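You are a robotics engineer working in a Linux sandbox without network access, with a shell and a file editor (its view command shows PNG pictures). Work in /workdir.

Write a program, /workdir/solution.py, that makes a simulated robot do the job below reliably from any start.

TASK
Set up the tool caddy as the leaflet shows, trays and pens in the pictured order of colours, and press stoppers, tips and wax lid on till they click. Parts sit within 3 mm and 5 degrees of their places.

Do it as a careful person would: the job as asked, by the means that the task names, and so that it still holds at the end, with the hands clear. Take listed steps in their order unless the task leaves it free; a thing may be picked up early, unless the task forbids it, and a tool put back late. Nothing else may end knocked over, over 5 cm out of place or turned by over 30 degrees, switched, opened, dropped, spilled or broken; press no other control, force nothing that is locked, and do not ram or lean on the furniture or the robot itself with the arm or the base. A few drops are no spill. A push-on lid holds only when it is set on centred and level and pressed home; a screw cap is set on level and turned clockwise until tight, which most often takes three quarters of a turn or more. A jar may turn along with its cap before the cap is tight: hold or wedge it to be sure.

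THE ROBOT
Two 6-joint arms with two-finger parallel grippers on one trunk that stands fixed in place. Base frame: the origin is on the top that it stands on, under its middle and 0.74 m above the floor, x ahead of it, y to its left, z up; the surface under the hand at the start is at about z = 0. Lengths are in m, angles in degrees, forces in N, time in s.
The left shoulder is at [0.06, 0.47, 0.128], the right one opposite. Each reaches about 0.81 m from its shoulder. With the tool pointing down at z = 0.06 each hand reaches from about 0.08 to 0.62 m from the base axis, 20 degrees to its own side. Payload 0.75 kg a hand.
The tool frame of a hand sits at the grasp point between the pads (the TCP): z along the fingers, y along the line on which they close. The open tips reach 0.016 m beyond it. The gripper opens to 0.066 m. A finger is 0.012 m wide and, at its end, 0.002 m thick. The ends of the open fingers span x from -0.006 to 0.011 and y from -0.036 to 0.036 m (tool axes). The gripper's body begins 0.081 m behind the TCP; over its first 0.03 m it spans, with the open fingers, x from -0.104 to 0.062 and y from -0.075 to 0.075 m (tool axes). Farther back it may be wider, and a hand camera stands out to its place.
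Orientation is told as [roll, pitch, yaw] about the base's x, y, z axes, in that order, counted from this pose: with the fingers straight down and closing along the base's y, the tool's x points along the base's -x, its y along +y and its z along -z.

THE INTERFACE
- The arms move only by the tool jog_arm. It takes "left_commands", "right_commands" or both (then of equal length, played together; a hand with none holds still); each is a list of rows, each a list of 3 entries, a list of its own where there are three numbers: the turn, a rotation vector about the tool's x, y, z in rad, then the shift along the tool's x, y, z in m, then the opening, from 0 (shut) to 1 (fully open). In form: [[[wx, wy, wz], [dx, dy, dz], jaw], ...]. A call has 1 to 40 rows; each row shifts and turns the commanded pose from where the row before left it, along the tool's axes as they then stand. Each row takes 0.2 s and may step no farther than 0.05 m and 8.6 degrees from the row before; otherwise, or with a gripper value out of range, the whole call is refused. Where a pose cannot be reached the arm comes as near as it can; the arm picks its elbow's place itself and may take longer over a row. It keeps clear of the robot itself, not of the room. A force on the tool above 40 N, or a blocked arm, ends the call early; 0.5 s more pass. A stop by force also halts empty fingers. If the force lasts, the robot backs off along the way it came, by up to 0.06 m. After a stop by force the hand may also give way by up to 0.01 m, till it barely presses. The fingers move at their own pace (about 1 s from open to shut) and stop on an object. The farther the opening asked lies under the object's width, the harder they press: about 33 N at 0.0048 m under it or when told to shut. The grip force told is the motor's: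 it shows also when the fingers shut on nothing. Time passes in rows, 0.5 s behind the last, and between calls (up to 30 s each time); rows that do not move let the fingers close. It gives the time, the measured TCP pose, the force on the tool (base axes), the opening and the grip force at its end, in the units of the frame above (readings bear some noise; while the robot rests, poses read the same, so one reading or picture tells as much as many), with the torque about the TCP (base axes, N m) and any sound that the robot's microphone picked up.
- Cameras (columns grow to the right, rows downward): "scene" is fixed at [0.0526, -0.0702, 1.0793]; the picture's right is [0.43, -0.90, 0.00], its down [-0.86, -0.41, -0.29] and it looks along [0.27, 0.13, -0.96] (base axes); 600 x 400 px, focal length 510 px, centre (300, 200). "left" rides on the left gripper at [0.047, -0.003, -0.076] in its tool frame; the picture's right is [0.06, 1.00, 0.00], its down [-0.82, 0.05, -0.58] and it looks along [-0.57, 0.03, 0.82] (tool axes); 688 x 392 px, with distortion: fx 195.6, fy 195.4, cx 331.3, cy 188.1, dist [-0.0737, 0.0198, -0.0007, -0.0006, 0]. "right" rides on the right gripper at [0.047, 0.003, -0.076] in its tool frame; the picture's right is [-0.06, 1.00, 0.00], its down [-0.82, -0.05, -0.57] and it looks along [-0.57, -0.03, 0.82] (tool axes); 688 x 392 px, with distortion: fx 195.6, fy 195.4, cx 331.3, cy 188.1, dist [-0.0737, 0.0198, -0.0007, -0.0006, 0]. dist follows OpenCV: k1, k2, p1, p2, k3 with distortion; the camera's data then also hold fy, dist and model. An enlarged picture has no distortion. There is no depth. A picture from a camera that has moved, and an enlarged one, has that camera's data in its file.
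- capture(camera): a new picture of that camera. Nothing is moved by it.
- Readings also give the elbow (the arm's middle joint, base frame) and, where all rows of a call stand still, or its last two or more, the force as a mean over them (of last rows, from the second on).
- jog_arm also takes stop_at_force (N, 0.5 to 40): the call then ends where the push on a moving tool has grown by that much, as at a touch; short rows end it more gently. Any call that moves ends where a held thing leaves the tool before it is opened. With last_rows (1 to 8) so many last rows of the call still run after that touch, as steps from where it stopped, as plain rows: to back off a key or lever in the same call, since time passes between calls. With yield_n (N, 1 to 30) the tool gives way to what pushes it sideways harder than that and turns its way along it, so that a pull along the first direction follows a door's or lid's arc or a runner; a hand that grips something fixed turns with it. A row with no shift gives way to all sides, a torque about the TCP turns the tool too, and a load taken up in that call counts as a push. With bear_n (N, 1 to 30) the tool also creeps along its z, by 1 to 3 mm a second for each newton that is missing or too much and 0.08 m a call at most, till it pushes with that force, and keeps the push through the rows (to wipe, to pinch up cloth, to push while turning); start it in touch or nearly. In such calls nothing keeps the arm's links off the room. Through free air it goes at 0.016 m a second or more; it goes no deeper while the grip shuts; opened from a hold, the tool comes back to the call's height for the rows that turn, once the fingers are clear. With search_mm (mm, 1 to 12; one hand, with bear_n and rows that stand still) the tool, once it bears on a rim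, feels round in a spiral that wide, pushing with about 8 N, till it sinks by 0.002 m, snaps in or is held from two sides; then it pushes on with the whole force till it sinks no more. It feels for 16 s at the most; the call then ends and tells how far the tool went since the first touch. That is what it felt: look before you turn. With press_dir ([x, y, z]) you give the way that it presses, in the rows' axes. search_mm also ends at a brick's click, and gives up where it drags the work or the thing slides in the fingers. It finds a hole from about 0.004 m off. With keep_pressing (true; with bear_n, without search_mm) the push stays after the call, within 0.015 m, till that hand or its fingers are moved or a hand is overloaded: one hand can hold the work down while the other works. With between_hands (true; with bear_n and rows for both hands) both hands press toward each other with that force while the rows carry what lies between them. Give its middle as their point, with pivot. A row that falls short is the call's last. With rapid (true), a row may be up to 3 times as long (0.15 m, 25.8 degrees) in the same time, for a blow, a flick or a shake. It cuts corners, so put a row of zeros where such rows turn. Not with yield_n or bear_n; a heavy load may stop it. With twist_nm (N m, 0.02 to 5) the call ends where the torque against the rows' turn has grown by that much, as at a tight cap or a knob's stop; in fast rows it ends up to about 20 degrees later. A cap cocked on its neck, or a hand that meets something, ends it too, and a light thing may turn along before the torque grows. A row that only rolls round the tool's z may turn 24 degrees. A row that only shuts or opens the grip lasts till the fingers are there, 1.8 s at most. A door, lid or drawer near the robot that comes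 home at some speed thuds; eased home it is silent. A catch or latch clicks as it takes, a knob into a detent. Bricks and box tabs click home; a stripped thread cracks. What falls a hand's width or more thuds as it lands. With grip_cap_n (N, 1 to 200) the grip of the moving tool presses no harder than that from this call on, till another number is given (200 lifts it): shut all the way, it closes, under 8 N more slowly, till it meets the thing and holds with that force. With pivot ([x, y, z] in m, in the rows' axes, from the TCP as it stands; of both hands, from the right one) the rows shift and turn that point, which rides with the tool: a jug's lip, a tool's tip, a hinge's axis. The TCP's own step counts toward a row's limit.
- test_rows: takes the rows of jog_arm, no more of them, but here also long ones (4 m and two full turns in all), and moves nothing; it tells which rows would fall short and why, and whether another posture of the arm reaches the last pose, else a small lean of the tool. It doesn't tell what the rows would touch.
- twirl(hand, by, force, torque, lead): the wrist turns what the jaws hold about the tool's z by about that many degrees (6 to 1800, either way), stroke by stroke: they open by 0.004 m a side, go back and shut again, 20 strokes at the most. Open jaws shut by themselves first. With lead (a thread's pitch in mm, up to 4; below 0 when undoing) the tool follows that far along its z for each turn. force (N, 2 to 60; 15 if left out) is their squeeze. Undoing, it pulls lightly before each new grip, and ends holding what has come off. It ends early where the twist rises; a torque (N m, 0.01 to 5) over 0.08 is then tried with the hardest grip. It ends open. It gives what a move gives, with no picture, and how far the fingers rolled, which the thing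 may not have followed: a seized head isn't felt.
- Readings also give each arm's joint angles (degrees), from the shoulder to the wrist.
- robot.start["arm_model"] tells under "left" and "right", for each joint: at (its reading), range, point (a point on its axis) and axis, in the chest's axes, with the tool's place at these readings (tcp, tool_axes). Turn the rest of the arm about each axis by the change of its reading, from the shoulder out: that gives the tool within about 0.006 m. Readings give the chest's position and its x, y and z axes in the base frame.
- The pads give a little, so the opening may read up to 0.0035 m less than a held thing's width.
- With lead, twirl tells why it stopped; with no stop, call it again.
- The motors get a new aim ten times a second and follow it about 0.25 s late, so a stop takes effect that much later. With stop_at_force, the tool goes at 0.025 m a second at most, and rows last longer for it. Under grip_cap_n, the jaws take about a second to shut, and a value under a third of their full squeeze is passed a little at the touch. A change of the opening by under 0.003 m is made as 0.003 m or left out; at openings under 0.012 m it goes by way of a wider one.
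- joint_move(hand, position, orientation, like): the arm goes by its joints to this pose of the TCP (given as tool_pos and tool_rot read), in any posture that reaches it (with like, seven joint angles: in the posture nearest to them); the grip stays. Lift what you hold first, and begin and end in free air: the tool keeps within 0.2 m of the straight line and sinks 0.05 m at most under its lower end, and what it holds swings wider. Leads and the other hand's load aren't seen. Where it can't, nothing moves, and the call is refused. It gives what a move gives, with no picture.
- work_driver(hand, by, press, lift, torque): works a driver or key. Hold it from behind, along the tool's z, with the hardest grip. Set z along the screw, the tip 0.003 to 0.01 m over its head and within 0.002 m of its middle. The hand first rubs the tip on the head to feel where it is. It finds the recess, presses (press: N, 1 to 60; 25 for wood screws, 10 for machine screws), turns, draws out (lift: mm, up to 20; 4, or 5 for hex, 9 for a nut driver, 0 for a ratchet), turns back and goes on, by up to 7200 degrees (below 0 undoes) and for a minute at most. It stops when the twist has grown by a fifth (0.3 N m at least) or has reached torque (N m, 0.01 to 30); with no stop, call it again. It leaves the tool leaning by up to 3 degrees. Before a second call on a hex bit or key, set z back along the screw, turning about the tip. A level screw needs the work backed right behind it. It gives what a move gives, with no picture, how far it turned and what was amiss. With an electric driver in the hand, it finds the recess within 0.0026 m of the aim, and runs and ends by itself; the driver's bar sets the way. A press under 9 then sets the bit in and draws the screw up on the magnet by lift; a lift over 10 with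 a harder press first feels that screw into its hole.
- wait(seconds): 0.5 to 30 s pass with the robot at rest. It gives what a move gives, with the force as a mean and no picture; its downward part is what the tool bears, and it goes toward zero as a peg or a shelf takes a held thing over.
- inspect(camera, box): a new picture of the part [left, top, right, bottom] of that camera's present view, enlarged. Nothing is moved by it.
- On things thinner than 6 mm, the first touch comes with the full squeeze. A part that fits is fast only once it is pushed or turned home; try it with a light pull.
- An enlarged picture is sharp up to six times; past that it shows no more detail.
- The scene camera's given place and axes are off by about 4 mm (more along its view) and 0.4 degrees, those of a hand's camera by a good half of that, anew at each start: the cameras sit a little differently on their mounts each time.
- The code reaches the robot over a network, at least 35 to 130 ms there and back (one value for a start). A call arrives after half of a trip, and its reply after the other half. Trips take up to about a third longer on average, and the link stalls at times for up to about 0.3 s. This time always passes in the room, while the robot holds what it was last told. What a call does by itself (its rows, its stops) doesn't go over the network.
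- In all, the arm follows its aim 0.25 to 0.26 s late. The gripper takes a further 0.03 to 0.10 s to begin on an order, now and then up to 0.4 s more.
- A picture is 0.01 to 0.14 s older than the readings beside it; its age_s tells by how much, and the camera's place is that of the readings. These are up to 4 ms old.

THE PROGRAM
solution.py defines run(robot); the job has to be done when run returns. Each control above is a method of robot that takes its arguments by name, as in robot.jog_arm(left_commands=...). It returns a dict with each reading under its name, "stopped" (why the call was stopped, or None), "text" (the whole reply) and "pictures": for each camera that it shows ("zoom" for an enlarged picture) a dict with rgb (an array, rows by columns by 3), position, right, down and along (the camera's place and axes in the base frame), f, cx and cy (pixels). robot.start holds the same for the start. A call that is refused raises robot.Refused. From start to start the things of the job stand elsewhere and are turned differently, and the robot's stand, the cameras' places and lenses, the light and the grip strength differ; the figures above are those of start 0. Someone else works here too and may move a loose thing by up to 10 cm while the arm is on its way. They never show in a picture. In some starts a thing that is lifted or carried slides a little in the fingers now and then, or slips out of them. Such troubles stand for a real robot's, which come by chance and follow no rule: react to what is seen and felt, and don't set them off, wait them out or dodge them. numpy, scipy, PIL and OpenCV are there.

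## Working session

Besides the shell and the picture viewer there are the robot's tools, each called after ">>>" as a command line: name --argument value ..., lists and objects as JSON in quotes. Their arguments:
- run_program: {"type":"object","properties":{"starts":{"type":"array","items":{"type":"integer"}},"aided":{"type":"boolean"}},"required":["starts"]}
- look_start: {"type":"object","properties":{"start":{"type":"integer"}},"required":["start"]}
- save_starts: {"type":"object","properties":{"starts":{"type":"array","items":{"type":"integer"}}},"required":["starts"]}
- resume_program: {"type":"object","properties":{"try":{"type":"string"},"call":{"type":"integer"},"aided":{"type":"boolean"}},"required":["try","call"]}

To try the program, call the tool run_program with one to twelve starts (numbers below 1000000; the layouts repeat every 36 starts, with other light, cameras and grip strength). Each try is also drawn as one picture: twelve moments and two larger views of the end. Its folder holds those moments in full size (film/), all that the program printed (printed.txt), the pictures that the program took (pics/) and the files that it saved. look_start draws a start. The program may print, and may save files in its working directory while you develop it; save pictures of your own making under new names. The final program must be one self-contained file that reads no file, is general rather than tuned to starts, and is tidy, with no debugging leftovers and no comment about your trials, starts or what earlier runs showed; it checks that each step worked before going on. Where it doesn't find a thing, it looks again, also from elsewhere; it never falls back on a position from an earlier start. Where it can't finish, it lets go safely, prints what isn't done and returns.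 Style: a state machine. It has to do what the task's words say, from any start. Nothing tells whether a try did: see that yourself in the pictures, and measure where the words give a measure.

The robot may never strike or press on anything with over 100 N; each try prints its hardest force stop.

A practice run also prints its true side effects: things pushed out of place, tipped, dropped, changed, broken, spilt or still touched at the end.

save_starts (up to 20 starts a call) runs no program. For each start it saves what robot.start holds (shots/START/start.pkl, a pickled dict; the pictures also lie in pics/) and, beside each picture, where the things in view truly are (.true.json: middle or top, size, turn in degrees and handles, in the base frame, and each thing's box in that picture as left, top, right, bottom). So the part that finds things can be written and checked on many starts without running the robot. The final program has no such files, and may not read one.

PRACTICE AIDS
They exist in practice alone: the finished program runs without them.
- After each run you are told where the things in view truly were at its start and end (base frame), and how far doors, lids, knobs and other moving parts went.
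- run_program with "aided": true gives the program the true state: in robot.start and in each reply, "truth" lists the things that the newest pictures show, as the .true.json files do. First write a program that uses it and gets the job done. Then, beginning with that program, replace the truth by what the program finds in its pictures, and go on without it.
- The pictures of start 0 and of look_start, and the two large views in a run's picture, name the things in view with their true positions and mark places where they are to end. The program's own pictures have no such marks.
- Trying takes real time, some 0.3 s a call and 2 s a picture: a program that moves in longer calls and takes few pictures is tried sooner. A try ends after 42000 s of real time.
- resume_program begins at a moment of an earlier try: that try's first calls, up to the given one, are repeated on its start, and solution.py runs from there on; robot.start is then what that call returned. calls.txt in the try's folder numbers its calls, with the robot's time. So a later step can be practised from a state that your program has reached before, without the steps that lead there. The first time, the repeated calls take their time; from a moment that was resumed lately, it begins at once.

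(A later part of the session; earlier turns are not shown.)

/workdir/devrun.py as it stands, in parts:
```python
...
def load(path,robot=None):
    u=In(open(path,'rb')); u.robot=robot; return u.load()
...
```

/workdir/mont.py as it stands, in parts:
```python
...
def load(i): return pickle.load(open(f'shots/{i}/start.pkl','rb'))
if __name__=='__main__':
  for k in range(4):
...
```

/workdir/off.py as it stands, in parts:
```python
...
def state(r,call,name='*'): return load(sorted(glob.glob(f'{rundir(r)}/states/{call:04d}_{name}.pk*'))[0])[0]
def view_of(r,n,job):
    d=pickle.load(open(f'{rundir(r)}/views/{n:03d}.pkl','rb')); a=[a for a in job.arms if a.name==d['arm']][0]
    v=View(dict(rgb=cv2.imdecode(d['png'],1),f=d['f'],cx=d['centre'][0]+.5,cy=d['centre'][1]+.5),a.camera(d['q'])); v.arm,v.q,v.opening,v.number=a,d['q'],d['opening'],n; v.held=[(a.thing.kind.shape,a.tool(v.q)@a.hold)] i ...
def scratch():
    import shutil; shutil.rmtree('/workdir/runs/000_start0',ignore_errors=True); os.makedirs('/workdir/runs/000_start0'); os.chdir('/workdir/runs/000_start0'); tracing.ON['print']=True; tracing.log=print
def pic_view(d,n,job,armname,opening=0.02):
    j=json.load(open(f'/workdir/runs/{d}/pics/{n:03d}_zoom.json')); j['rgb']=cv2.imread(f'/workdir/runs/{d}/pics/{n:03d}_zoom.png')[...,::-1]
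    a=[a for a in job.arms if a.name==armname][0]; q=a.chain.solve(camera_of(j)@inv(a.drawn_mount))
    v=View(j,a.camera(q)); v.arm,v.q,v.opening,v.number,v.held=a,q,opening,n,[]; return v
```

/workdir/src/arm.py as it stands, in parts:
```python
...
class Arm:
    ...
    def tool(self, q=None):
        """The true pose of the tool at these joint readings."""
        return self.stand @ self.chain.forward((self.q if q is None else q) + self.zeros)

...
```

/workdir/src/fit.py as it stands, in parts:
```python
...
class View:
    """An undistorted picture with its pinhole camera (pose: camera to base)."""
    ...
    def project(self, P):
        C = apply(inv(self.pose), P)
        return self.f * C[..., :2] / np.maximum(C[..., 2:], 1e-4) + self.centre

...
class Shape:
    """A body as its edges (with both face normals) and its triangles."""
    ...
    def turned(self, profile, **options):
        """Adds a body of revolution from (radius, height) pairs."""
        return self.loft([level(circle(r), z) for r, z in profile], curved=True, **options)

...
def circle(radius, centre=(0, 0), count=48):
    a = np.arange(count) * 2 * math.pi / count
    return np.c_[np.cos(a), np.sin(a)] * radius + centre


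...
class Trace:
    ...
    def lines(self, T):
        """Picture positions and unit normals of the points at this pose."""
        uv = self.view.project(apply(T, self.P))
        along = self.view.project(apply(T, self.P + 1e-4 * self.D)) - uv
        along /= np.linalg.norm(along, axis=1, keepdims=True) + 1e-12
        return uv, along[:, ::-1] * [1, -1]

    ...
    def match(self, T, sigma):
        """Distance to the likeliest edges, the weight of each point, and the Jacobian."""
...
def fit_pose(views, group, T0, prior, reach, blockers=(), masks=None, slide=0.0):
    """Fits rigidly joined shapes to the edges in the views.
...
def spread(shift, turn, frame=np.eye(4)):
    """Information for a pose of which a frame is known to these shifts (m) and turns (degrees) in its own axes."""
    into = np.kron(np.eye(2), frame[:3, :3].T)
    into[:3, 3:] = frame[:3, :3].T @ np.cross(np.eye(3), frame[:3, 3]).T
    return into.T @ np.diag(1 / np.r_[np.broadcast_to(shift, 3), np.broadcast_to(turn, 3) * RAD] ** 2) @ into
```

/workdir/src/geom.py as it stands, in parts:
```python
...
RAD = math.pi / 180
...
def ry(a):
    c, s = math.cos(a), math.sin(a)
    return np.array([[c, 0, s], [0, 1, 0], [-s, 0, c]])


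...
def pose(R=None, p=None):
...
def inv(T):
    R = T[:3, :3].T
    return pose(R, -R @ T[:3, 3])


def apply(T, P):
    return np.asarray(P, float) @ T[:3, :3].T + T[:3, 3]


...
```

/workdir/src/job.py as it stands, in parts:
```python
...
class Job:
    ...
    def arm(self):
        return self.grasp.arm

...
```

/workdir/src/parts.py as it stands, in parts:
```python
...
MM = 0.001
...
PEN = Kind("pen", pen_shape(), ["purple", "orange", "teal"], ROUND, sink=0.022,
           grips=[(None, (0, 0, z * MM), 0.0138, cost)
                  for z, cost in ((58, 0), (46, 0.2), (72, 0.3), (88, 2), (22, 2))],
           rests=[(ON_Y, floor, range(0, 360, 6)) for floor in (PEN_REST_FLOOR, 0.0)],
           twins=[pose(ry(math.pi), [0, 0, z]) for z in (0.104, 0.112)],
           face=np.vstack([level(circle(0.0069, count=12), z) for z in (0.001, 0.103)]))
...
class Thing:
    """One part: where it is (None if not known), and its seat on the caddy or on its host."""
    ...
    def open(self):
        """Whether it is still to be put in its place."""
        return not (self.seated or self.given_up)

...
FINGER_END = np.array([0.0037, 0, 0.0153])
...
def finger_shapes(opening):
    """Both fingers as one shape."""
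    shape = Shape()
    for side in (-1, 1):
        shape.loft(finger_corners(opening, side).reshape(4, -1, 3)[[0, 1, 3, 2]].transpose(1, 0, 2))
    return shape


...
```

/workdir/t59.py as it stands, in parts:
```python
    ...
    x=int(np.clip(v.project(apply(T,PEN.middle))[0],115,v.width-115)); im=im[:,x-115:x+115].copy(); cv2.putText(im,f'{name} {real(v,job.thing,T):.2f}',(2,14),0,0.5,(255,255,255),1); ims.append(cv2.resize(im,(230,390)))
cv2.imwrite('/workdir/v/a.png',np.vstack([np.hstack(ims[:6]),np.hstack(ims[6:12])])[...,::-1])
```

```bash
cd /workdir && cat src/arm.py; cat src/plan.py
```

```text
from parts import *

# ---------------------------------------------------------------- the arms

FULL_OPENING = 0.066
RESERVE = 4 * RAD


class Setback(Exception):
    """A step did not work; the job looks again and goes on from there."""


class Arm:
    """One arm with its hand camera: calibrated kinematics and moves that allow for friction."""

    # Prior spreads: the stand's shift and turn, the joints' zeros, the camera's shift and turn.
    SPREAD = np.r_[0.006, 0.006, 0.002, np.array([0.3, 0.3, 0.3, 1.5, 0.4, 0.5, 2.5, 2.5, 2.5]) * RAD,
                   [0.003] * 3, [0.25 * RAD] * 3]
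    STIFFNESS = np.array([200.0, 280.0, 330.0, 70.0, 95.0, 30.0])

    def __init__(self, robot, name):
        start = robot.start
        self.robot, self.name = robot, name
        self.chain = Chain(start["arm_model"][name], start["chest position"])
        self.clicks, self.push, self.astray = 0, 0.0, False
        self.note(start)
        self.aim, self.bias, self.jaw = self.q.copy(), np.zeros(6), 1.0
        self.optics = {k: v for k, v in start["pictures"][name].items() if k != "rgb"}
        self.size = np.array(start["pictures"][name]["rgb"].shape[1::-1])
        self.drawn_mount = inv(self.chain.forward(self.q)) @ camera_of(self.optics)
        self.calibrate(np.zeros(len(self.SPREAD)))
        self.grey = self.thing = self.hold = self.goal = None
        self.parking = self.solve(pose(TOOL_DOWN, [0.3, self.chain.shoulder[1], 0.3]))

    # Kinematics

    def calibrate(self, errors):
        self.errors = errors
        shoulder = pose(None, self.chain.shoulder)
        self.stand = nudged(shoulder, errors[:6]) @ inv(shoulder)
        self.zeros = errors[6:12]
        self.mount = nudged(self.drawn_mount, errors[12:])

    def tool(self, q=None):
        """The true pose of the tool at these joint readings."""
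        return self.stand @ self.chain.forward((self.q if q is None else q) + self.zeros)

    def camera(self, q=None):
        return self.tool(q) @ self.mount

    def solve(self, T, reserve=RESERVE):
        """Joint readings for a true tool pose; None within reserve of a joint's end or of a singular posture."""
        q = self.chain.solve(inv(self.stand) @ T)
        if q is None:
            return None
        q = q - self.zeros
        left = min(self.chain.margin(q) - 2 * RAD, q[2] - 24 * RAD, q[4] - 8 * RAD, 146 * RAD - abs(q[3]))
        return q if left > reserve else None

    def line(self, start, goal, step=0.01, rows=1):
        """Joint readings along a straight move of the tool; None if it leaves the reach."""
        distance, angle = gap(start, goal)
        count = max(rows, math.ceil(distance / step), math.ceil(angle / (3 * RAD)))
        path = [self.solve(blend(start, goal, (k + 1) / count), 0) for k in range(count)]
        if any(q is None for q in path) or np.abs(np.diff(path, axis=0)).max(initial=0) > 0.6:
            return None
        return path

    # Friction

    def play(self, q):
        """Where each joint rests against its aim under gravity, and half its dead band."""
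        axes, points, T = self.chain.frames(q)
        torque = np.zeros(6)
        for weight, at, last in ((7.8, 0.3 * points[1] + 0.7 * points[2], 2),
                                 (7.4, (points[2] + points[3]) / 2, 3),
                                 (8.3, apply(T, [-0.018, 0, -0.115]), 6)):
            torque[:last] -= weight * np.cross(axes, at - points)[:last, 2]
        sag = np.array([0, 0.22, 0.4, -0.05, -0.04, 0]) + np.array([0, 0.153, 0, 0.6, 0.6, 0.5]) * torque
        band = np.array([0.13, 0.5 + 0.08 * abs(torque[1]), 0.42, 0.15, 0.22, 0.14])
        return sag * RAD, band * RAD

    def lead(self):
        """How far each aim lies ahead of its joint."""
        return self.aim - self.q + self.play(self.q)[0] - self.bias

    # Commands

    def fuse(self, reading):
        """The joint angles that agree best with their own readings and with a reading of the tool."""
        T = self.chain.forward(self.joints)
        miss = np.r_[reading[:3, 3] - T[:3, 3], rotvec(reading[:3, :3] @ T[:3, :3].T)]
        J = self.chain.jacobian(self.joints)
        noise = spread(0.00012, 0.12)
        return self.joints + np.linalg.solve(J.T @ noise @ J + np.eye(6) / (0.04 * RAD) ** 2, J.T @ noise @ miss)

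    def listen(self, reply):
        self.clicks += any(line.startswith("heard") and ("click" in line or "snap" in line)
                           for line in reply.get("text", "").splitlines())

    def note(self, reply):
        self.listen(reply)
        self.joints = np.array(reply[self.name + "_joint angles"])[Chain.USED] * RAD
        self.q = self.fuse(pose(from_rpy(reply[self.name + "_tool_rot"]), reply[self.name + "_tool_pos"]))
        self.width = reply[self.name + "_grip_width"]
        self.force = np.array(reply.get(self.name + "_mean force") or reply[self.name + "_wrist_force"])
        self.reply = reply

    def reset(self, q):
        """Goes to q by the joints, after which the arm's aim is known again."""
        T = self.chain.forward(q)
        self.note(self.robot.joint_move(hand=self.name, position=T[:3, 3].tolist(), orientation=to_rpy(T),
                                        like=np.insert(q / RAD, 2, 0.0).tolist()))
        self.aim, self.bias, self.push, self.astray = q.copy(), np.zeros(6), 0.0, False
        self.goal = self.tool(q)

    def regain(self):
        """After a call that was cut short: lifts the tool clear and makes the arm's aim known again."""
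        self.aim, self.push, self.astray = self.q.copy(), 0.0, False
        tool = self.tool()
        paths = (self.line(tool, shifted(tool, 0.03 * way)) for way in (Z, -tool[:3, 2]))
        with contextlib.suppress(Setback, StopIteration):
            self.follow(next(filter(None, paths)), free=False)
        self.reset(self.q)

    def send(self, aims, opening=None):
        """Plays joint aims as rows."""
        self.jaw = self.jaw if opening is None else float(np.clip(opening / FULL_OPENING, 0, 1))
        rows, at, before = [], self.chain.forward(self.aim), self.aim
        for aim in aims:
            count = int(np.abs(aim - before).max() / (10 * RAD))
            while True:
                count += 1
                marks = [self.chain.forward(before + (aim - before) * k / count) for k in range(count + 1)]
                if (np.max([gap(a, b) for a, b in zip(marks, marks[1:])], 0) < (0.045, 8 * RAD)).all():
                    break
            for mark in marks[1:]:
                step = offset_of(at, mark).round(4)
                rows.append([step[3:].tolist(), step[:3].tolist(), self.jaw])
                at = nudged(at, step)
            before = aim
        self.astray = True
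        for first in range(0, len(rows), 40):
            self.note(self.robot.jog_arm(**{self.name + "_commands": rows[first:first + 40]}))
            trace_sound(self.reply)
            if self.reply["stopped"] or "out of reach" in self.reply["text"]:
                raise Setback(self.reply["stopped"] or "the arm fell short")
        self.aim, self.astray = before, False

    def follow(self, path, opening=None, free=True, push=0.0):
        """Takes the joints along a path, each led through its dead band first; push is added to their aims."""
        lead, start = self.lead() - self.push, self.q
        aims, before, run = [], start, np.zeros(6)
        for q in path:
            move = q - before
            sag, band = self.play(q)
            way = np.sign(move)
            least = band * np.where(np.abs(run + move) > 1.0 * RAD, 1.0, 0.9)
            wanted = np.where(np.abs(move) > 0.015 * RAD, way * np.clip(way * lead, least, band + 0.3 * RAD),
                              np.clip(lead, -0.8 * band, 0.8 * band))
            if not aims and np.abs(wanted - lead).max() > 0.2 * RAD:
                aims.append(start - self.play(start)[0] + self.bias + lead + 0.8 * (wanted - lead) + self.push)
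            aims.append(q - sag + self.bias + wanted + push)
            run = np.where(run * move >= 0, run + move, move)
            lead, before = wanted, q
        self.push, self.goal = push, self.tool(path[-1])
        self.send(aims, opening)
        trace_move(self, start, path[-1], free)
        if free:
            slid = np.abs(run) - np.sign(run) * (before - self.q) > 1.0 * RAD
            self.bias += 0.25 * np.where(slid, self.lead() - np.sign(run) * self.play(self.q)[1], 0)

    def move(self, *poses, step=0.01, rows=3, opening=None, free=True):
        """Takes the tool along straight lines through these poses; in touch (not free), from where it was last sent."""
        path, at = [], self.tool() if free else self.goal
        for T in poses:
            piece = self.line(at, T, step, rows)
            if piece is None:
                raise Setback("a straight move is out of reach")
            path, at = path + piece, T
        self.follow(path, opening, free)

    def settle(self, T, point, tolerance):
        """Moves until a point of the tool is where pose T has it, within tolerance (twice that in height)."""
        for tries in range(12):
            self.move(T)
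            miss = apply(self.tool(), point) - apply(T, point)
            trace("settle", miss * 1000)
            if np.linalg.norm(miss * [1, 1, 0.5]) < tolerance + 0.00007 * tries:
                break

    def grip(self, opening):
        self.send([self.aim], opening)

    def bear(self, T, point, force):
        """Heads for a pose, pushing with a force (base axes) at a point of the tool."""
        q = self.solve(T, 0)
        if q is None:
            raise Setback("a push is out of reach")
        axes, points, tool = self.chain.frames(self.q + self.zeros)
        self.follow([q] * 4, free=False, push=np.cross(axes, apply(tool, point) - points) @ force / self.STIFFNESS)

    def ease(self):
        """Takes all push off the tool, where it stands."""
        self.push, self.goal = 0.0, self.tool()
        self.send([self.q - self.play(self.q)[0] + self.bias] * 2)

    # Pictures

    def aimed(self, eye, target, up):
        """The tool pose that puts the camera at eye, with the target in the part of its view above the fingers."""
        along = unit(np.subtract(target, eye))
        right = unit(np.cross(along, up))
        return pose(np.c_[right, np.cross(along, right), along] @ rx(-27 * RAD), eye) @ inv(self.mount)

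    def look(self, points=None, most=6.0):
        """An enlarged picture that holds these points (base frame), or the whole view."""
        low, high = np.zeros(2), self.size.astype(float)
        if points is not None:
            C = apply(inv(self.camera()), points)
            xy = np.clip(C[:, :2] / np.maximum(C[:, 2:], 0.01), -2, 2)
            square = np.minimum((xy ** 2).sum(1, keepdims=True), 4)
            k1, k2 = self.optics["dist"][:2]
            uv = xy * (1 + k1 * square + k2 * square ** 2) * self.optics["f"] + [self.optics["cx"], self.optics["cy"]]
            uv = np.clip(uv, 0, self.size)
            half = self.size * max(0.5 / most, (np.ptp(uv, axis=0) / self.size).max() / 2)
            middle = np.clip((uv.min(0) + uv.max(0)) / 2, half, self.size - half)
            low, high = middle - half, middle + half
        return self.zoom(np.r_[low, high])

    def zoom(self, box):
        reply = self.robot.inspect(camera=self.name, box=[int(round(b)) for b in box])
        self.listen(reply)
        picture = reply["pictures"]["zoom"]
        q = self.fuse(camera_of(picture) @ inv(self.drawn_mount))
        view = View(picture, self.camera(q))
        view.arm, view.q, view.opening = self, q, self.width
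        view.held = [(self.thing.kind.shape, self.tool(q) @ self.hold)] if self.thing else []
        trace_view(view)
        return view
from world import *

# -------------------------------------------------------- choosing a grasp

HOVER = 0.035
SPARES = (0.016, 0.009)
LET_GO = 0.007
MEASURED_GAIN = 0.0017
LEAST_DOWN = -0.45


class Grasp:
    """An arm's hold on a part: the tool's pose in the part's frame, and how the open hand comes to it."""

    def __init__(self, arm, G, width, cost=0.0, measured=False):
        self.arm, self.G, self.width, self.cost, self.measured = arm, G, width, cost, measured
        self.spare = self.way = None


def grasps(kind, T, arms, grips=()):
    """The ways to take hold of a part that rests at T, closing on a level line."""
    R, foot = T[:3, :3], apply(T, kind.hull)[:, 2].min()
    upright = abs(R[2, 2]) > 0.7
    for axis, point, width, cost in grips or kind.grips:
        if axis is not None:
            lines = [R @ axis, -R @ axis]
        elif upright:
            lines = [R @ rz(a * RAD) @ X for a in range(0, 360, 20)]
        else:
            lines = [unit(np.cross(R[:, 2], Z)), unit(np.cross(Z, R[:, 2]))]
        for y in (y for y in lines if abs(y[2]) < 0.4):
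            for tilt in np.arange(-45, 46, 15) if len(lines) > 2 else np.arange(-60, 61, 7.5):
                z = rot(y * tilt * RAD) @ unit(y * y[2] - Z)
                x = np.cross(y, z)
                end = apply(T, point) + 0.0015 * z
                end += Z * max(0, foot + kind.lowest - end[2] + 0.005 * abs(x[2]))
                G = inv(T) @ pose(np.c_[x, y, z], end) @ pose(None, -FINGER_END)
                yield from (Grasp(arm, G, width, cost) for arm in arms)


def entry(kind, seat, G):
    """The poses by which a part that is held at G goes into its seat.

    What has no chamfer dips in with one edge first, slides up to the pocket's wall and is then levelled.
    """
    if kind not in (TRAY, POT):
        return [shifted(seat, h * seat[:3, 2]) for h in (kind.sink + 0.002, kind.sink - 0.002, 0.003)]
    ahead = Y if kind is TRAY else unit(np.cross(G[:3, 1], Z))
    ahead = -ahead if kind is POT and ahead @ G[:3, 2] < 0 else ahead
    edge, axis = ahead * kind.half[1], np.cross(Z, ahead)
    steps = ([(8, -4, 8.5), (8, -4, 2.5), (7, 0, 1.5), (3.5, 0.6, 0.5), (0, 0.3, 0)] if kind is TRAY else
             [(15, -4, 8.5), (15, -4, 3.5), (13, -0.3, 2.5), (0, 0, 0.5)])
    return [seat @ pose(rot(axis * tilt * RAD), edge + (on * ahead + up * Z) * MM) @ pose(None, -edge)
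            for tilt, on, up in steps]


def strain(arm, tool):
    """The cost of working at a tool pose; infinite out of reach."""
    q = arm.solve(tool) if tool[2, 2] < LEAST_DOWN else None
    if q is None:
        return math.inf
    near_limit = np.array([55 * RAD - q[2], 30 * RAD - q[4], 15 * RAD - arm.chain.margin(q), abs(q[3]) - 100 * RAD])
    return math.acos(min(1, -tool[2, 2])) ** 2 + 5 * (np.maximum(near_limit, 0) ** 2).sum()


def cheapest(options, count=None):
    """The options (cost first) that are possible at all, cheapest first."""
    return sorted((o for o in options if o[0] < math.inf), key=lambda o: o[0])[:count]


class Planner:
    """Picks the arm, the grasp and where the part goes next: its seat, or a better spot on the table."""

    NOTHING = (math.inf, None, None)

    def __init__(self, world, thing):
        self.world, self.thing, self.kind = world, thing, thing.kind
        self.seat = world.place_of(thing)
        self.before = [t for t in world.things[:world.things.index(thing)] if t.open]
        self.now = {arm: world.obstacles(arm, [thing]) for arm in world.arms}
        placed = [t.block(world.place_of(t)) for t in self.before]
        self.later = {arm: world.obstacles(arm, [thing] + self.before) + placed for arm in world.arms}

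    def clear(self, grasp, poses, spare, boxes, least=0.0, care=1.0):
        """Whether the hand can go through the poses of the part with its fingers that much apart.

        A measured hold needs no allowance for how the grasp may turn out.
        """
        arm = grasp.arm
        reserve, least = (RESERVE / 4, least - MEASURED_GAIN) if grasp.measured else (RESERVE, least)
        path = [arm.solve(T @ grasp.G, reserve) for T in poses]
        return (all(q is not None for q in path) and np.abs(np.diff(path, axis=0)).max() < 0.5
                and all(self.world.room(arm, q, boxes[arm], grasp.width + spare, care=care) >= least for q in path))

    def approach(self, grasp, T, spare, boxes, care=1.0):
        """The step from the part at T to where the hand sets out for it: upward, else along the fingers."""
        for way in (HOVER * Z, -HOVER * (T @ grasp.G)[:3, 2], HOVER / 2 * Z):
            if self.clear(grasp, [shifted(T, way * s) for s in (0, 0.5, 1)], spare, boxes, care=care):
                return way
        return None

    def enters(self, grasp, T):
        """Whether the hand can take the part into its seat at T, let go and leave."""
        poses, rise = entry(self.kind, T, grasp.G), self.kind.sink + 0.03
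        return (self.clear(grasp, [shifted(T, Z * h) for h in (0, rise / 2, rise)], LET_GO, self.later)
                and self.clear(grasp, [shifted(poses[0], 0.01 * Z)] + poses, 0.0, self.later, -0.001))

    def reachable(self, grips=()):
        T = self.thing.T
        like = lambda g, arm, R: g.arm is arm and np.trace(R.T @ (T @ g.G)[:3, :3]) > 1 + 2 * math.cos(20 * RAD)
        return cheapest((g.cost + strain(g.arm, T @ g.G) + 0.6 * sum(like(g, *f) for f in self.thing.tried), g)
                        for g in grasps(self.kind, T, self.world.arms, grips))

    def walled_in(self):
        """Whether the parts that go on the caddy before this one will leave hardly any room to take it."""
        roomy = (g for _, g in self.reachable()
                 if self.approach(g, self.thing.T, SPARES[0] + 0.006, self.later, care=1.7) is not None)
        return len(list(itertools.islice(roomy, 3))) < 3

    def picks(self, grips=()):
        """The grasps that work on the part where it lies, cheapest first; tight ones only if there are no others."""
        found = []
        for care in (1.0, 0.6, 0.3):
            for cost, grasp in () if found else self.reachable(grips):
                for k, grasp.spare in enumerate(SPARES):
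                    grasp.way = self.approach(grasp, self.thing.T, grasp.spare, self.now, care)
                    if grasp.way is not None:
                        found.append((cost + 0.3 * k + 0.2 * (grasp.way[2] < HOVER), grasp))
                        break
        return cheapest(found)

    def seatings(self, grasp):
        """The part's poses in its seat that this grasp can reach, cheapest first, each with its cost.

        A camera that hangs below the fingers can hardly tell how far off a nib stands.
        """
        if abs(grasp.G[2, 1]) > 0.5:
            return []
        low = max(0, -grasp.G[2, 0])
        poor_view = 0.4 * low + 7 * max(0, low - 0.5) * (self.kind is TIP)
        return cheapest((strain(grasp.arm, T @ grasp.G) + poor_view, T) for T in self.kind.alike(self.seat))

    def seating(self, grasp):
        return next((o for o in self.seatings(grasp) if self.enters(grasp, o[1])), None)

    def direct(self, picks):
        """The cheapest grasp that takes the part to its seat: cost, grasp and the part's pose there."""
        best = self.NOTHING
        for cost, grasp in picks:
            if cost > best[0]:
                break
            options = self.seatings(grasp)
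            found = options and cost + options[0][0] < best[0] and self.seating(grasp)
            if found and cost + found[0] < best[0]:
                best = cost + found[0], grasp, found[1]
        return best

    def spots(self, R, count):
        """Poses on free parts of the table, turned at random about the upright."""
        world = self.world
        places = level(world.random.uniform([0.12, -0.4], [0.52, 0.45], (8 * count, 2)), 0) + world.middle * Y
        boxes = sum(self.now.values(), [])
        room = np.minimum(distances(places, boxes), sample(world.clutter, (places[:, :2] - MAP_LOW) / MAP_CELL))
        places = places[room > np.linalg.norm(self.kind.half) + 0.025][:count]
        return [self.kind.resting(rz(world.random.uniform(0, 2 * math.pi)) @ R, p) for p in places]

    def ways_up(self, picks):
        """The orientations in which the part can be put down: as it is, or tipped about a closing line."""
        found, lying = [], self.kind.levelled(self.thing.T[:3, :3])
        for (_, grasp), angle in itertools.product(picks, (0, -90, 90, -30, 30, -60, 60)):
            R = TOOL_DOWN @ grasp.G[:3, :3].T if grasp.measured else lying
            turned = R @ rot(grasp.G[:3, 1] * angle * RAD)
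            if len(found) < 5 and all(turned[2] @ other[2] < 0.7 for other in found) and self.kind.stands(turned):
                found.append(self.kind.levelled(turned))
        return sorted(found, key=lambda R: R[2] @ lying[2] < 0.7)

    def over_table(self, picks, R):
        """Those of the picks with which the hand stays over the table when the part rests in orientation R."""
        T = self.kind.resting(R, np.zeros(2))

        def room(grasp):
            P, need = hand_points(grasp.width + LET_GO)
            return (apply(T @ grasp.G, P)[:, 2] - need).min() + MEASURED_GAIN * grasp.measured

        return [(cost, g) for cost, g in picks if (T @ g.G)[2, 2] < LEAST_DOWN and room(g) >= 0]

    def by_table(self, picks, R):
        """The cheapest move to a spot where the part rests in orientation R and from which it can go to its seat."""
        picks = self.over_table(picks, R)
        finals = [(self.seating(g), g) for g in grasps(self.kind, pose(R), self.world.arms)]
        finals = cheapest(((found[0] + g.cost, g) for found, g in finals if found), 40)
        options = []
        for T in self.spots(R, 300) if picks and finals else ():
            firsts, seconds = (cheapest(((cost + strain(g.arm, T @ g.G), g) for cost, g in leg), 3)
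                               for leg in (picks[:40], finals))
            far = np.linalg.norm(T[:3, 3] - self.thing.T[:3, 3]) + np.linalg.norm(T[:3, 3] - self.seat[:3, 3])
            options += [(a + b + 0.5 * far + 0.7, first, second, T) for a, first in firsts for b, second in seconds]
        for cost, first, second, T in cheapest(options, 600):
            if (self.approach(first, T, LET_GO, self.now) is not None
                    and self.approach(second, T, SPARES[0] + 0.014, self.later) is not None):
                return cost, first, T
        return self.NOTHING

    def nearer(self, picks, ways_up):
        """A move to an easy spot before the arm that leaves the part no less upright."""
        options = []
        for R in ways_up:
            for T, (cost, grasp) in itertools.product(self.spots(R, 60), self.over_table(picks, R)[:30]):
                easy = grasp.arm.chain.shoulder * [0, 0.5, 0] + [0.27, 0, 0]
                cost += strain(grasp.arm, T @ grasp.G) + 3 * np.linalg.norm(T[:3, 3] - easy) + 3 * max(0, -R[2, 2])
                options.append((cost, grasp, T))
        return next((o for o in cheapest(options, 300) if self.approach(o[1], o[2], LET_GO, self.now) is not None),
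                    self.NOTHING)

    def choose(self, picks, may_seat=True):
        """The grasp, the part's next pose, and whether that is its seat."""
        best = direct = self.direct(picks) if may_seat and not self.before else self.NOTHING
        ways_up = self.ways_up(picks)
        for R in ways_up:
            if best[0] > (2.2 if R is ways_up[0] else 10):
                best = min(best, self.by_table(picks, R), key=lambda o: o[0])
        if best[1] is None:
            best = self.nearer(picks, ways_up)
        if best[1] is None:
            raise Setback("no grasp takes it to its place")
        return best[1], best[2], best is direct
```

```bash
cd /workdir && cat > t60.py <<'E'
# collects held-pen views from the dev runs
from off import *
import re
scratch(); tracing.ON['print']=False
cases=[]
for d in sorted(glob.glob('/workdir/runs/0[56]*')):
    if not os.path.isdir(d+'/states'): continue
    r=os.path.basename(d); key=r[:3]+':'+r.split('start')[1]
    for f in sorted(glob.glob(d+'/states/*_align.pkl')+glob.glob(d+'/states/*_carry.pkl')+glob.glob(d+'/states/*_set_down.pkl')):
        try: job,_,_,n=load(f)
        except Exception as e: continue
        if job.thing.kind.name=='pen' and job.arm.thing:
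            try: v=view_of(key,n+('align' in f),job)
            except Exception as e: continue
            a=job.arm
            cases.append(dict(name=r[:3]+'_'+r[-4:]+job.thing.colour+f.split('_')[-1][:1],rgb=v.rgb,f=v.f,centre=v.centre,mount=a.mount,tool=a.tool(v.q),hold=a.hold,grey=a.grey,opening=v.opening,colour=job.thing.colour,G=job.grasp.G))
fs=sorted((int(f.split('/')[-1].split('_')[0]) for f in glob.glob('/workdir/runs/071_start5170/pics/*_zoom.png')))
for k in (137,139):
    job=state('58:3320',460,'align'); a=job.arm
    hold=pose(ry(135*RAD),FINGER_END-0.0015*Z+[0,0.0015,0])@pose(None,[0.000,0,-0.053])
    v=pic_view('071_start5170',fs[k-1],job,'right',0.013)
    cases.append(dict(name=f'fail{k}',rgb=v.rgb,f=v.f,centre=v.centre,mount=a.mount,tool=a.tool(v.q),hold=hold,grey=a.grey,opening=v.opening,colour='teal',G=inv(hold)))
pickle.dump(cases,open('/workdir/pens.pkl','wb')); print(len(cases))
for c in cases:
    H=c['hold']; p=apply(inv(H),FINGER_END)*1000; G=inv(c['G']); g=apply(c['G'],FINGER_END)*1000
    c['row']=(np.degrees(np.arctan2(H[0,2],H[2,2])),p[2],np.degrees(np.arctan2(G[0,2],G[2,2])),g[2])
R=np.array([c['row'] for c in cases]); print(np.unique(np.c_[R[:,2].round(),(R[:,3]/4).round()*4],axis=0,return_counts=True))
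print('angle diff',np.percentile(R[:,0]-R[:,2],[0,5,25,50,75,95,100]).round(1),'slide',np.percentile(R[:,1]-R[:,3],[0,5,25,50,75,95,100]).round(1))
E
time python t60.py
```

```text
193
(array([[-60.,  48.],
       [ 90.,  56.],
       [ 91.,  56.],
       [ 92.,  56.],
       [119.,  44.],
       [120.,  56.],
       [121.,  44.],
       [128.,  56.],
       [135.,  52.],
       [135.,  56.],
       [136.,  56.]]), array([  1,   5,   8,   1,   2,  14,   6,  14,   2, 104,  36]))
angle diff [-1.1 -0.9 -0.4 -0.1  0.2  0.8  1.2] slide [-4.  -2.2 -0.7  0.1  0.8  2.5  3.7]
real	0m4.494s
user	0m2.087s
sys	0m0.432s
```

```bash
cd /workdir && cat > pens.py <<'E'
from off import *
import types
tracing.ON['print']=False
def cases():
    out=[]
    for c in pickle.load(open('/workdir/pens.pkl','rb')):
        a=types.SimpleNamespace(mount=c['mount'],grey=c['grey'],hold=c['hold'].copy(),thing=Thing(PEN,c['colour'],np.eye(4)),tool=lambda q=None,c=c: c['tool'],ref=c['hold'].copy(),name=c['name'])
        v=View(dict(rgb=c['rgb'],f=c['f'],cx=c['centre'][0]+.5,cy=c['centre'][1]+.5),c['tool']@c['mount']); v.arm,v.q,v.opening,v.number,v.held=a,None,c['opening'],0,[]
        a.look=lambda *x,v=v: v; a.view=v; out.append(a)
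    return out
def fit_at(a,hold,shift=0.001,turn=1.5):
    v=a.view; pads=inv(hold)@pose(None,FINGER_END)
    return fit_pose([v],PEN.group,a.tool()@hold,spread([shift,min(shift,.001),shift],[min(turn,2),turn,min(turn,2)],pads),0.002,[(finger_shapes(v.opening+0.003),a.tool())])
def draw(a,fit,z=2,w=150):
    v=a.view; im=cv2.resize(cv2.convertScaleAbs(v.rgb,alpha=1.3),None,fx=z,fy=z,interpolation=cv2.INTER_CUBIC)
    for t in fit.traces:
        uv,_=t.lines(fit.T); wt=t.match(fit.T,1.0)[1]/t.weight
        for p,x in zip((uv+.5)*z-.5,wt): cv2.circle(im,(int(p[0]*4),int(p[1]*4)),5,(0,255,0) if x>0.4 else (255,0,255),-1,cv2.LINE_AA,2)
    x=int(np.clip(v.project(apply(fit.T,PEN.middle))[0]*z,w,v.width*z-w)); im=im[:,x-w:x+w].copy(); cv2.putText(im,f'{a.name} {fit.score:.2f}',(2,14),0,0.5,(255,255,255),1); return im
def row(ims,path='/workdir/v/a.png'):
    h=max(i.shape[0] for i in ims); cv2.imwrite(path,np.hstack([np.pad(i,((0,h-i.shape[0]),(0,0),(0,0))) for i in ims])[...,::-1])
err=lambda A,B: max(np.linalg.norm(apply(A,[0,0,z])-apply(B,[0,0,z])) for z in (0,0.104))*1000
if __name__=='__main__':
    C=cases(); F=[fit_at(a,a.ref) for a in C]; s=np.array([f.score for f in F]); print(np.percentile(s,[0,5,25,50,75,100]).round(2),s[-2:],C[0].view.rgb.shape)
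    o=np.argsort(s); row([draw(C[i],F[i]) for i in (o[1],o[20],o[100],len(C)-2,len(C)-1)])
E
python pens.py
```

```text
[0.62 0.73 0.78 0.82 0.87 0.96] [0.6477 0.6196] (389, 688, 3)
```

View /workdir/v/a.png

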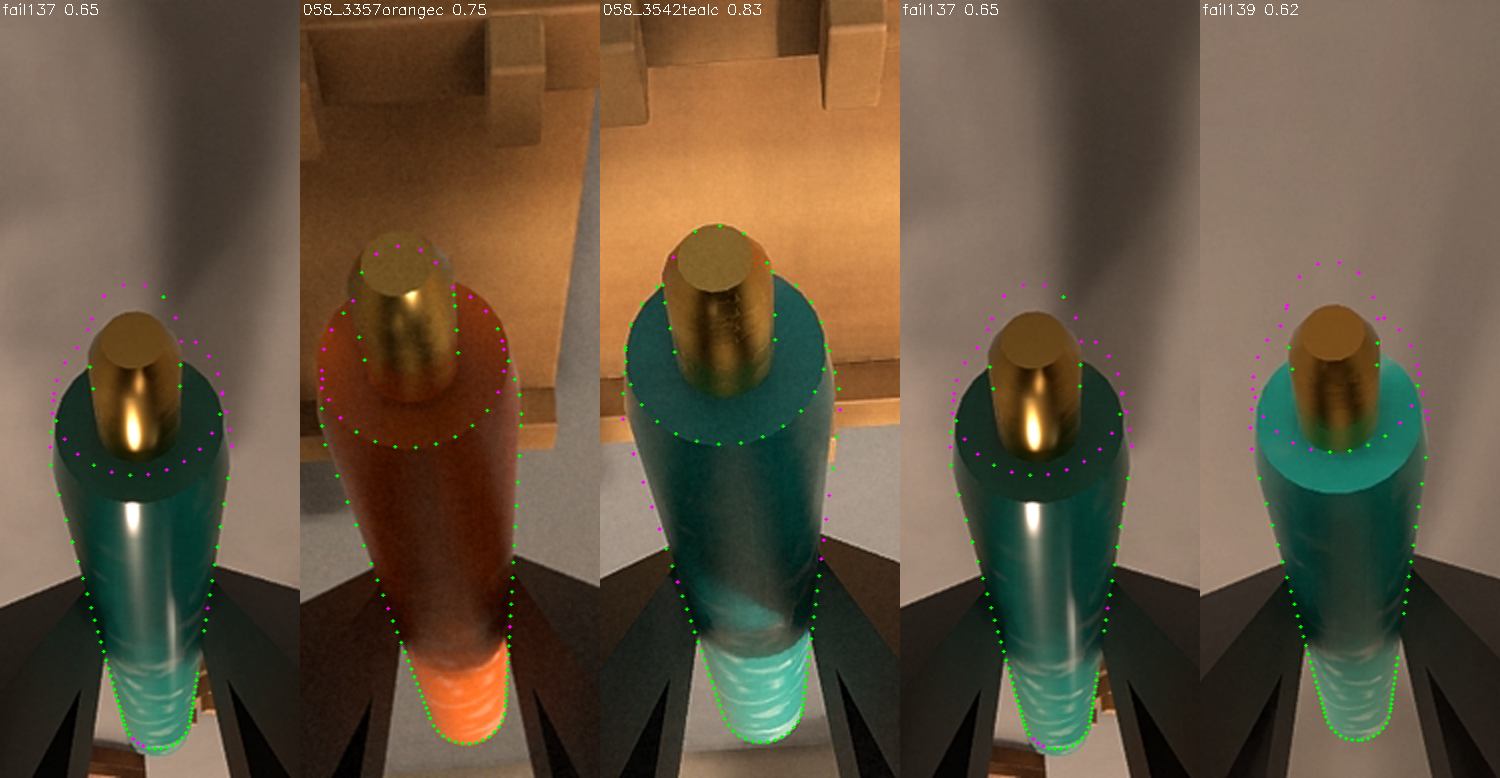

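```bash
cd /workdir && cat > t61.py <<'E'
# which nib profile fits the held views best
from pens import *
import parts
C=cases()[:-2:3]
def shape(nib,w):
    s=Shape().turned(np.array([(5,0),(6.9,2),(6.9,98),(5.7,104)])*MM,weights=[1,-1,-1,1])
    return s.turned(np.array(nib)*MM,weights=w,sides=3)
def test(nib,w):
    PEN.group=[(shape(nib,w),np.eye(4))]; s=[];n=[]
    for a in C:
        f=fit_at(a,a.ref); t=f.traces[0]; k=t.P[:,2]>0.1045; s.append(f.score); n.append(t.match(f.T,1.0)[1][k].sum()*1.3/t.weight[k].sum())
    print(nib,np.round([np.mean(s),np.median(s),np.mean(n),np.median(n)],3))
test([(2.85,104),(2.85,109.5),(2.2,111.2),(1,112)],[0,-3,-3,-3])
for r,zs,rt,zt in [(2.85,110,1.85,112),(2.85,110,1.7,112),(2.85,110,2.0,112),(2.85,110.5,1.85,112),(2.85,109.5,1.85,112),(2.85,110,1.85,111.5),(2.85,110,1.85,111),(2.85,110,1.85,112.5),(3,110,1.85,112),(2.7,110,1.85,112)]:
    test([(r,104),(r,zs),(rt,zt)],[0,-3,3])
E
python t61.py
```

```text
[(2.85, 104), (2.85, 109.5), (2.2, 111.2), (1, 112)] [0.82  0.819   nan   nan]
[(2.85, 104), (2.85, 110), (1.85, 112)] [0.845 0.859   nan   nan]
[(2.85, 104), (2.85, 110), (1.7, 112)] [0.813 0.812   nan   nan]
[(2.85, 104), (2.85, 110), (2.0, 112)] [0.838 0.844   nan   nan]
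[(2.85, 104), (2.85, 110.5), (1.85, 112)] [0.848 0.87    nan   nan]
[(2.85, 104), (2.85, 109.5), (1.85, 112)] [0.827 0.831   nan   nan]
[(2.85, 104), (2.85, 110), (1.85, 111.5)] [0.808 0.795   nan   nan]
[(2.85, 104), (2.85, 110), (1.85, 111)] [0.778 0.758   nan   nan]
[(2.85, 104), (2.85, 110), (1.85, 112.5)] [0.839 0.846   nan   nan]
[(3, 104), (3, 110), (1.85, 112)] [0.83  0.832   nan   nan]
[(2.7, 104), (2.7, 110), (1.85, 112)] [0.816 0.829   nan   nan]/workdir/t61.py:11: RuntimeWarning: invalid value encountered in scalar divide
  f=fit_at(a,a.ref); t=f.traces[0]; k=t.P[:,2]>0.1045; s.append(f.score); n.append(t.match(f.T,1.0)[1][k].sum()*1.3/t.weight[k].sum())
```

```bash
cd /workdir && sed -i 's/^for r,zs,rt,zt in .*/for r,zs,rt,zt in [(2.9,110.5,1.9,112),(2.9,110,1.9,112),(2.9,111,1.9,112),(2.95,110.5,1.9,112),(2.9,110.5,1.95,112),(2.9,110.5,1.9,112.2),(2.85,110.5,1.9,112)]:/; s/np.mean(n),np.median(n)/np.nanmean(n),np.nanmedian(n)/' t61.py && python t61.py 2>/dev/null; cat e1.py | head -20
```

```text
[(2.85, 104), (2.85, 109.5), (2.2, 111.2), (1, 112)] [0.82  0.819 0.774 0.757]
[(2.9, 104), (2.9, 110.5), (1.9, 112)] [0.85  0.861 0.878 0.935]
[(2.9, 104), (2.9, 110), (1.9, 112)] [0.845 0.852 0.862 0.905]
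[(2.9, 104), (2.9, 111), (1.9, 112)] [0.818 0.816 0.803 0.831]
[(2.95, 104), (2.95, 110.5), (1.9, 112)] [0.846 0.855 0.871 0.929]
[(2.9, 104), (2.9, 110.5), (1.95, 112)] [0.852 0.859 0.889 0.941]
[(2.9, 104), (2.9, 110.5), (1.9, 112.2)] [0.857 0.875 0.878 0.937]
[(2.85, 104), (2.85, 110.5), (1.9, 112)] [0.857 0.87  0.885 0.943]
def sub(path, old, new):
    s = open(path).read(); assert s.count(old) == 1, (path, old, s.count(old)); open(path, 'w').write(s.replace(old, new))
S, L = 'src/sight.py', 'src/look.py'
sub(S, '''def flatten(views''', '''def overlap(view, thing, T):
    """How well the outline of a held part at a pose agrees with the pixels of its colour, from 0 to 1."""
    free = finger_mask(view) == 0
    if thing.colour not in view.cache:
        view.cache[thing.colour] = colour_masks(balanced(view), thing.colour, ())[0] & free
    seen, drawn = view.cache[thing.colour], (cover(view, [apply(T, thing.kind.face)]) > 0) & free
    return (seen & drawn).sum() / ((seen | drawn).sum() + 1)


def flatten(views''')
sub(L, '''            return fit_pose([view], kind.group, guess, freed(prior, 4 * turn * (kind is TIP)),
                            min(0.003, 0.001 + shift), fingers, slide=slide)
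''', '''            found = fit_pose([view], kind.group, guess, freed(prior, 4 * turn * (kind is TIP)),
                             min(0.003, 0.001 + shift), fingers, slide=slide)
            # A pen's marbling gives false edges, so its colour has to bear the fit out.
            found.merit = found.score + (overlap(view, arm.thing, found.T) if kind is PEN else 0)
            return found
```

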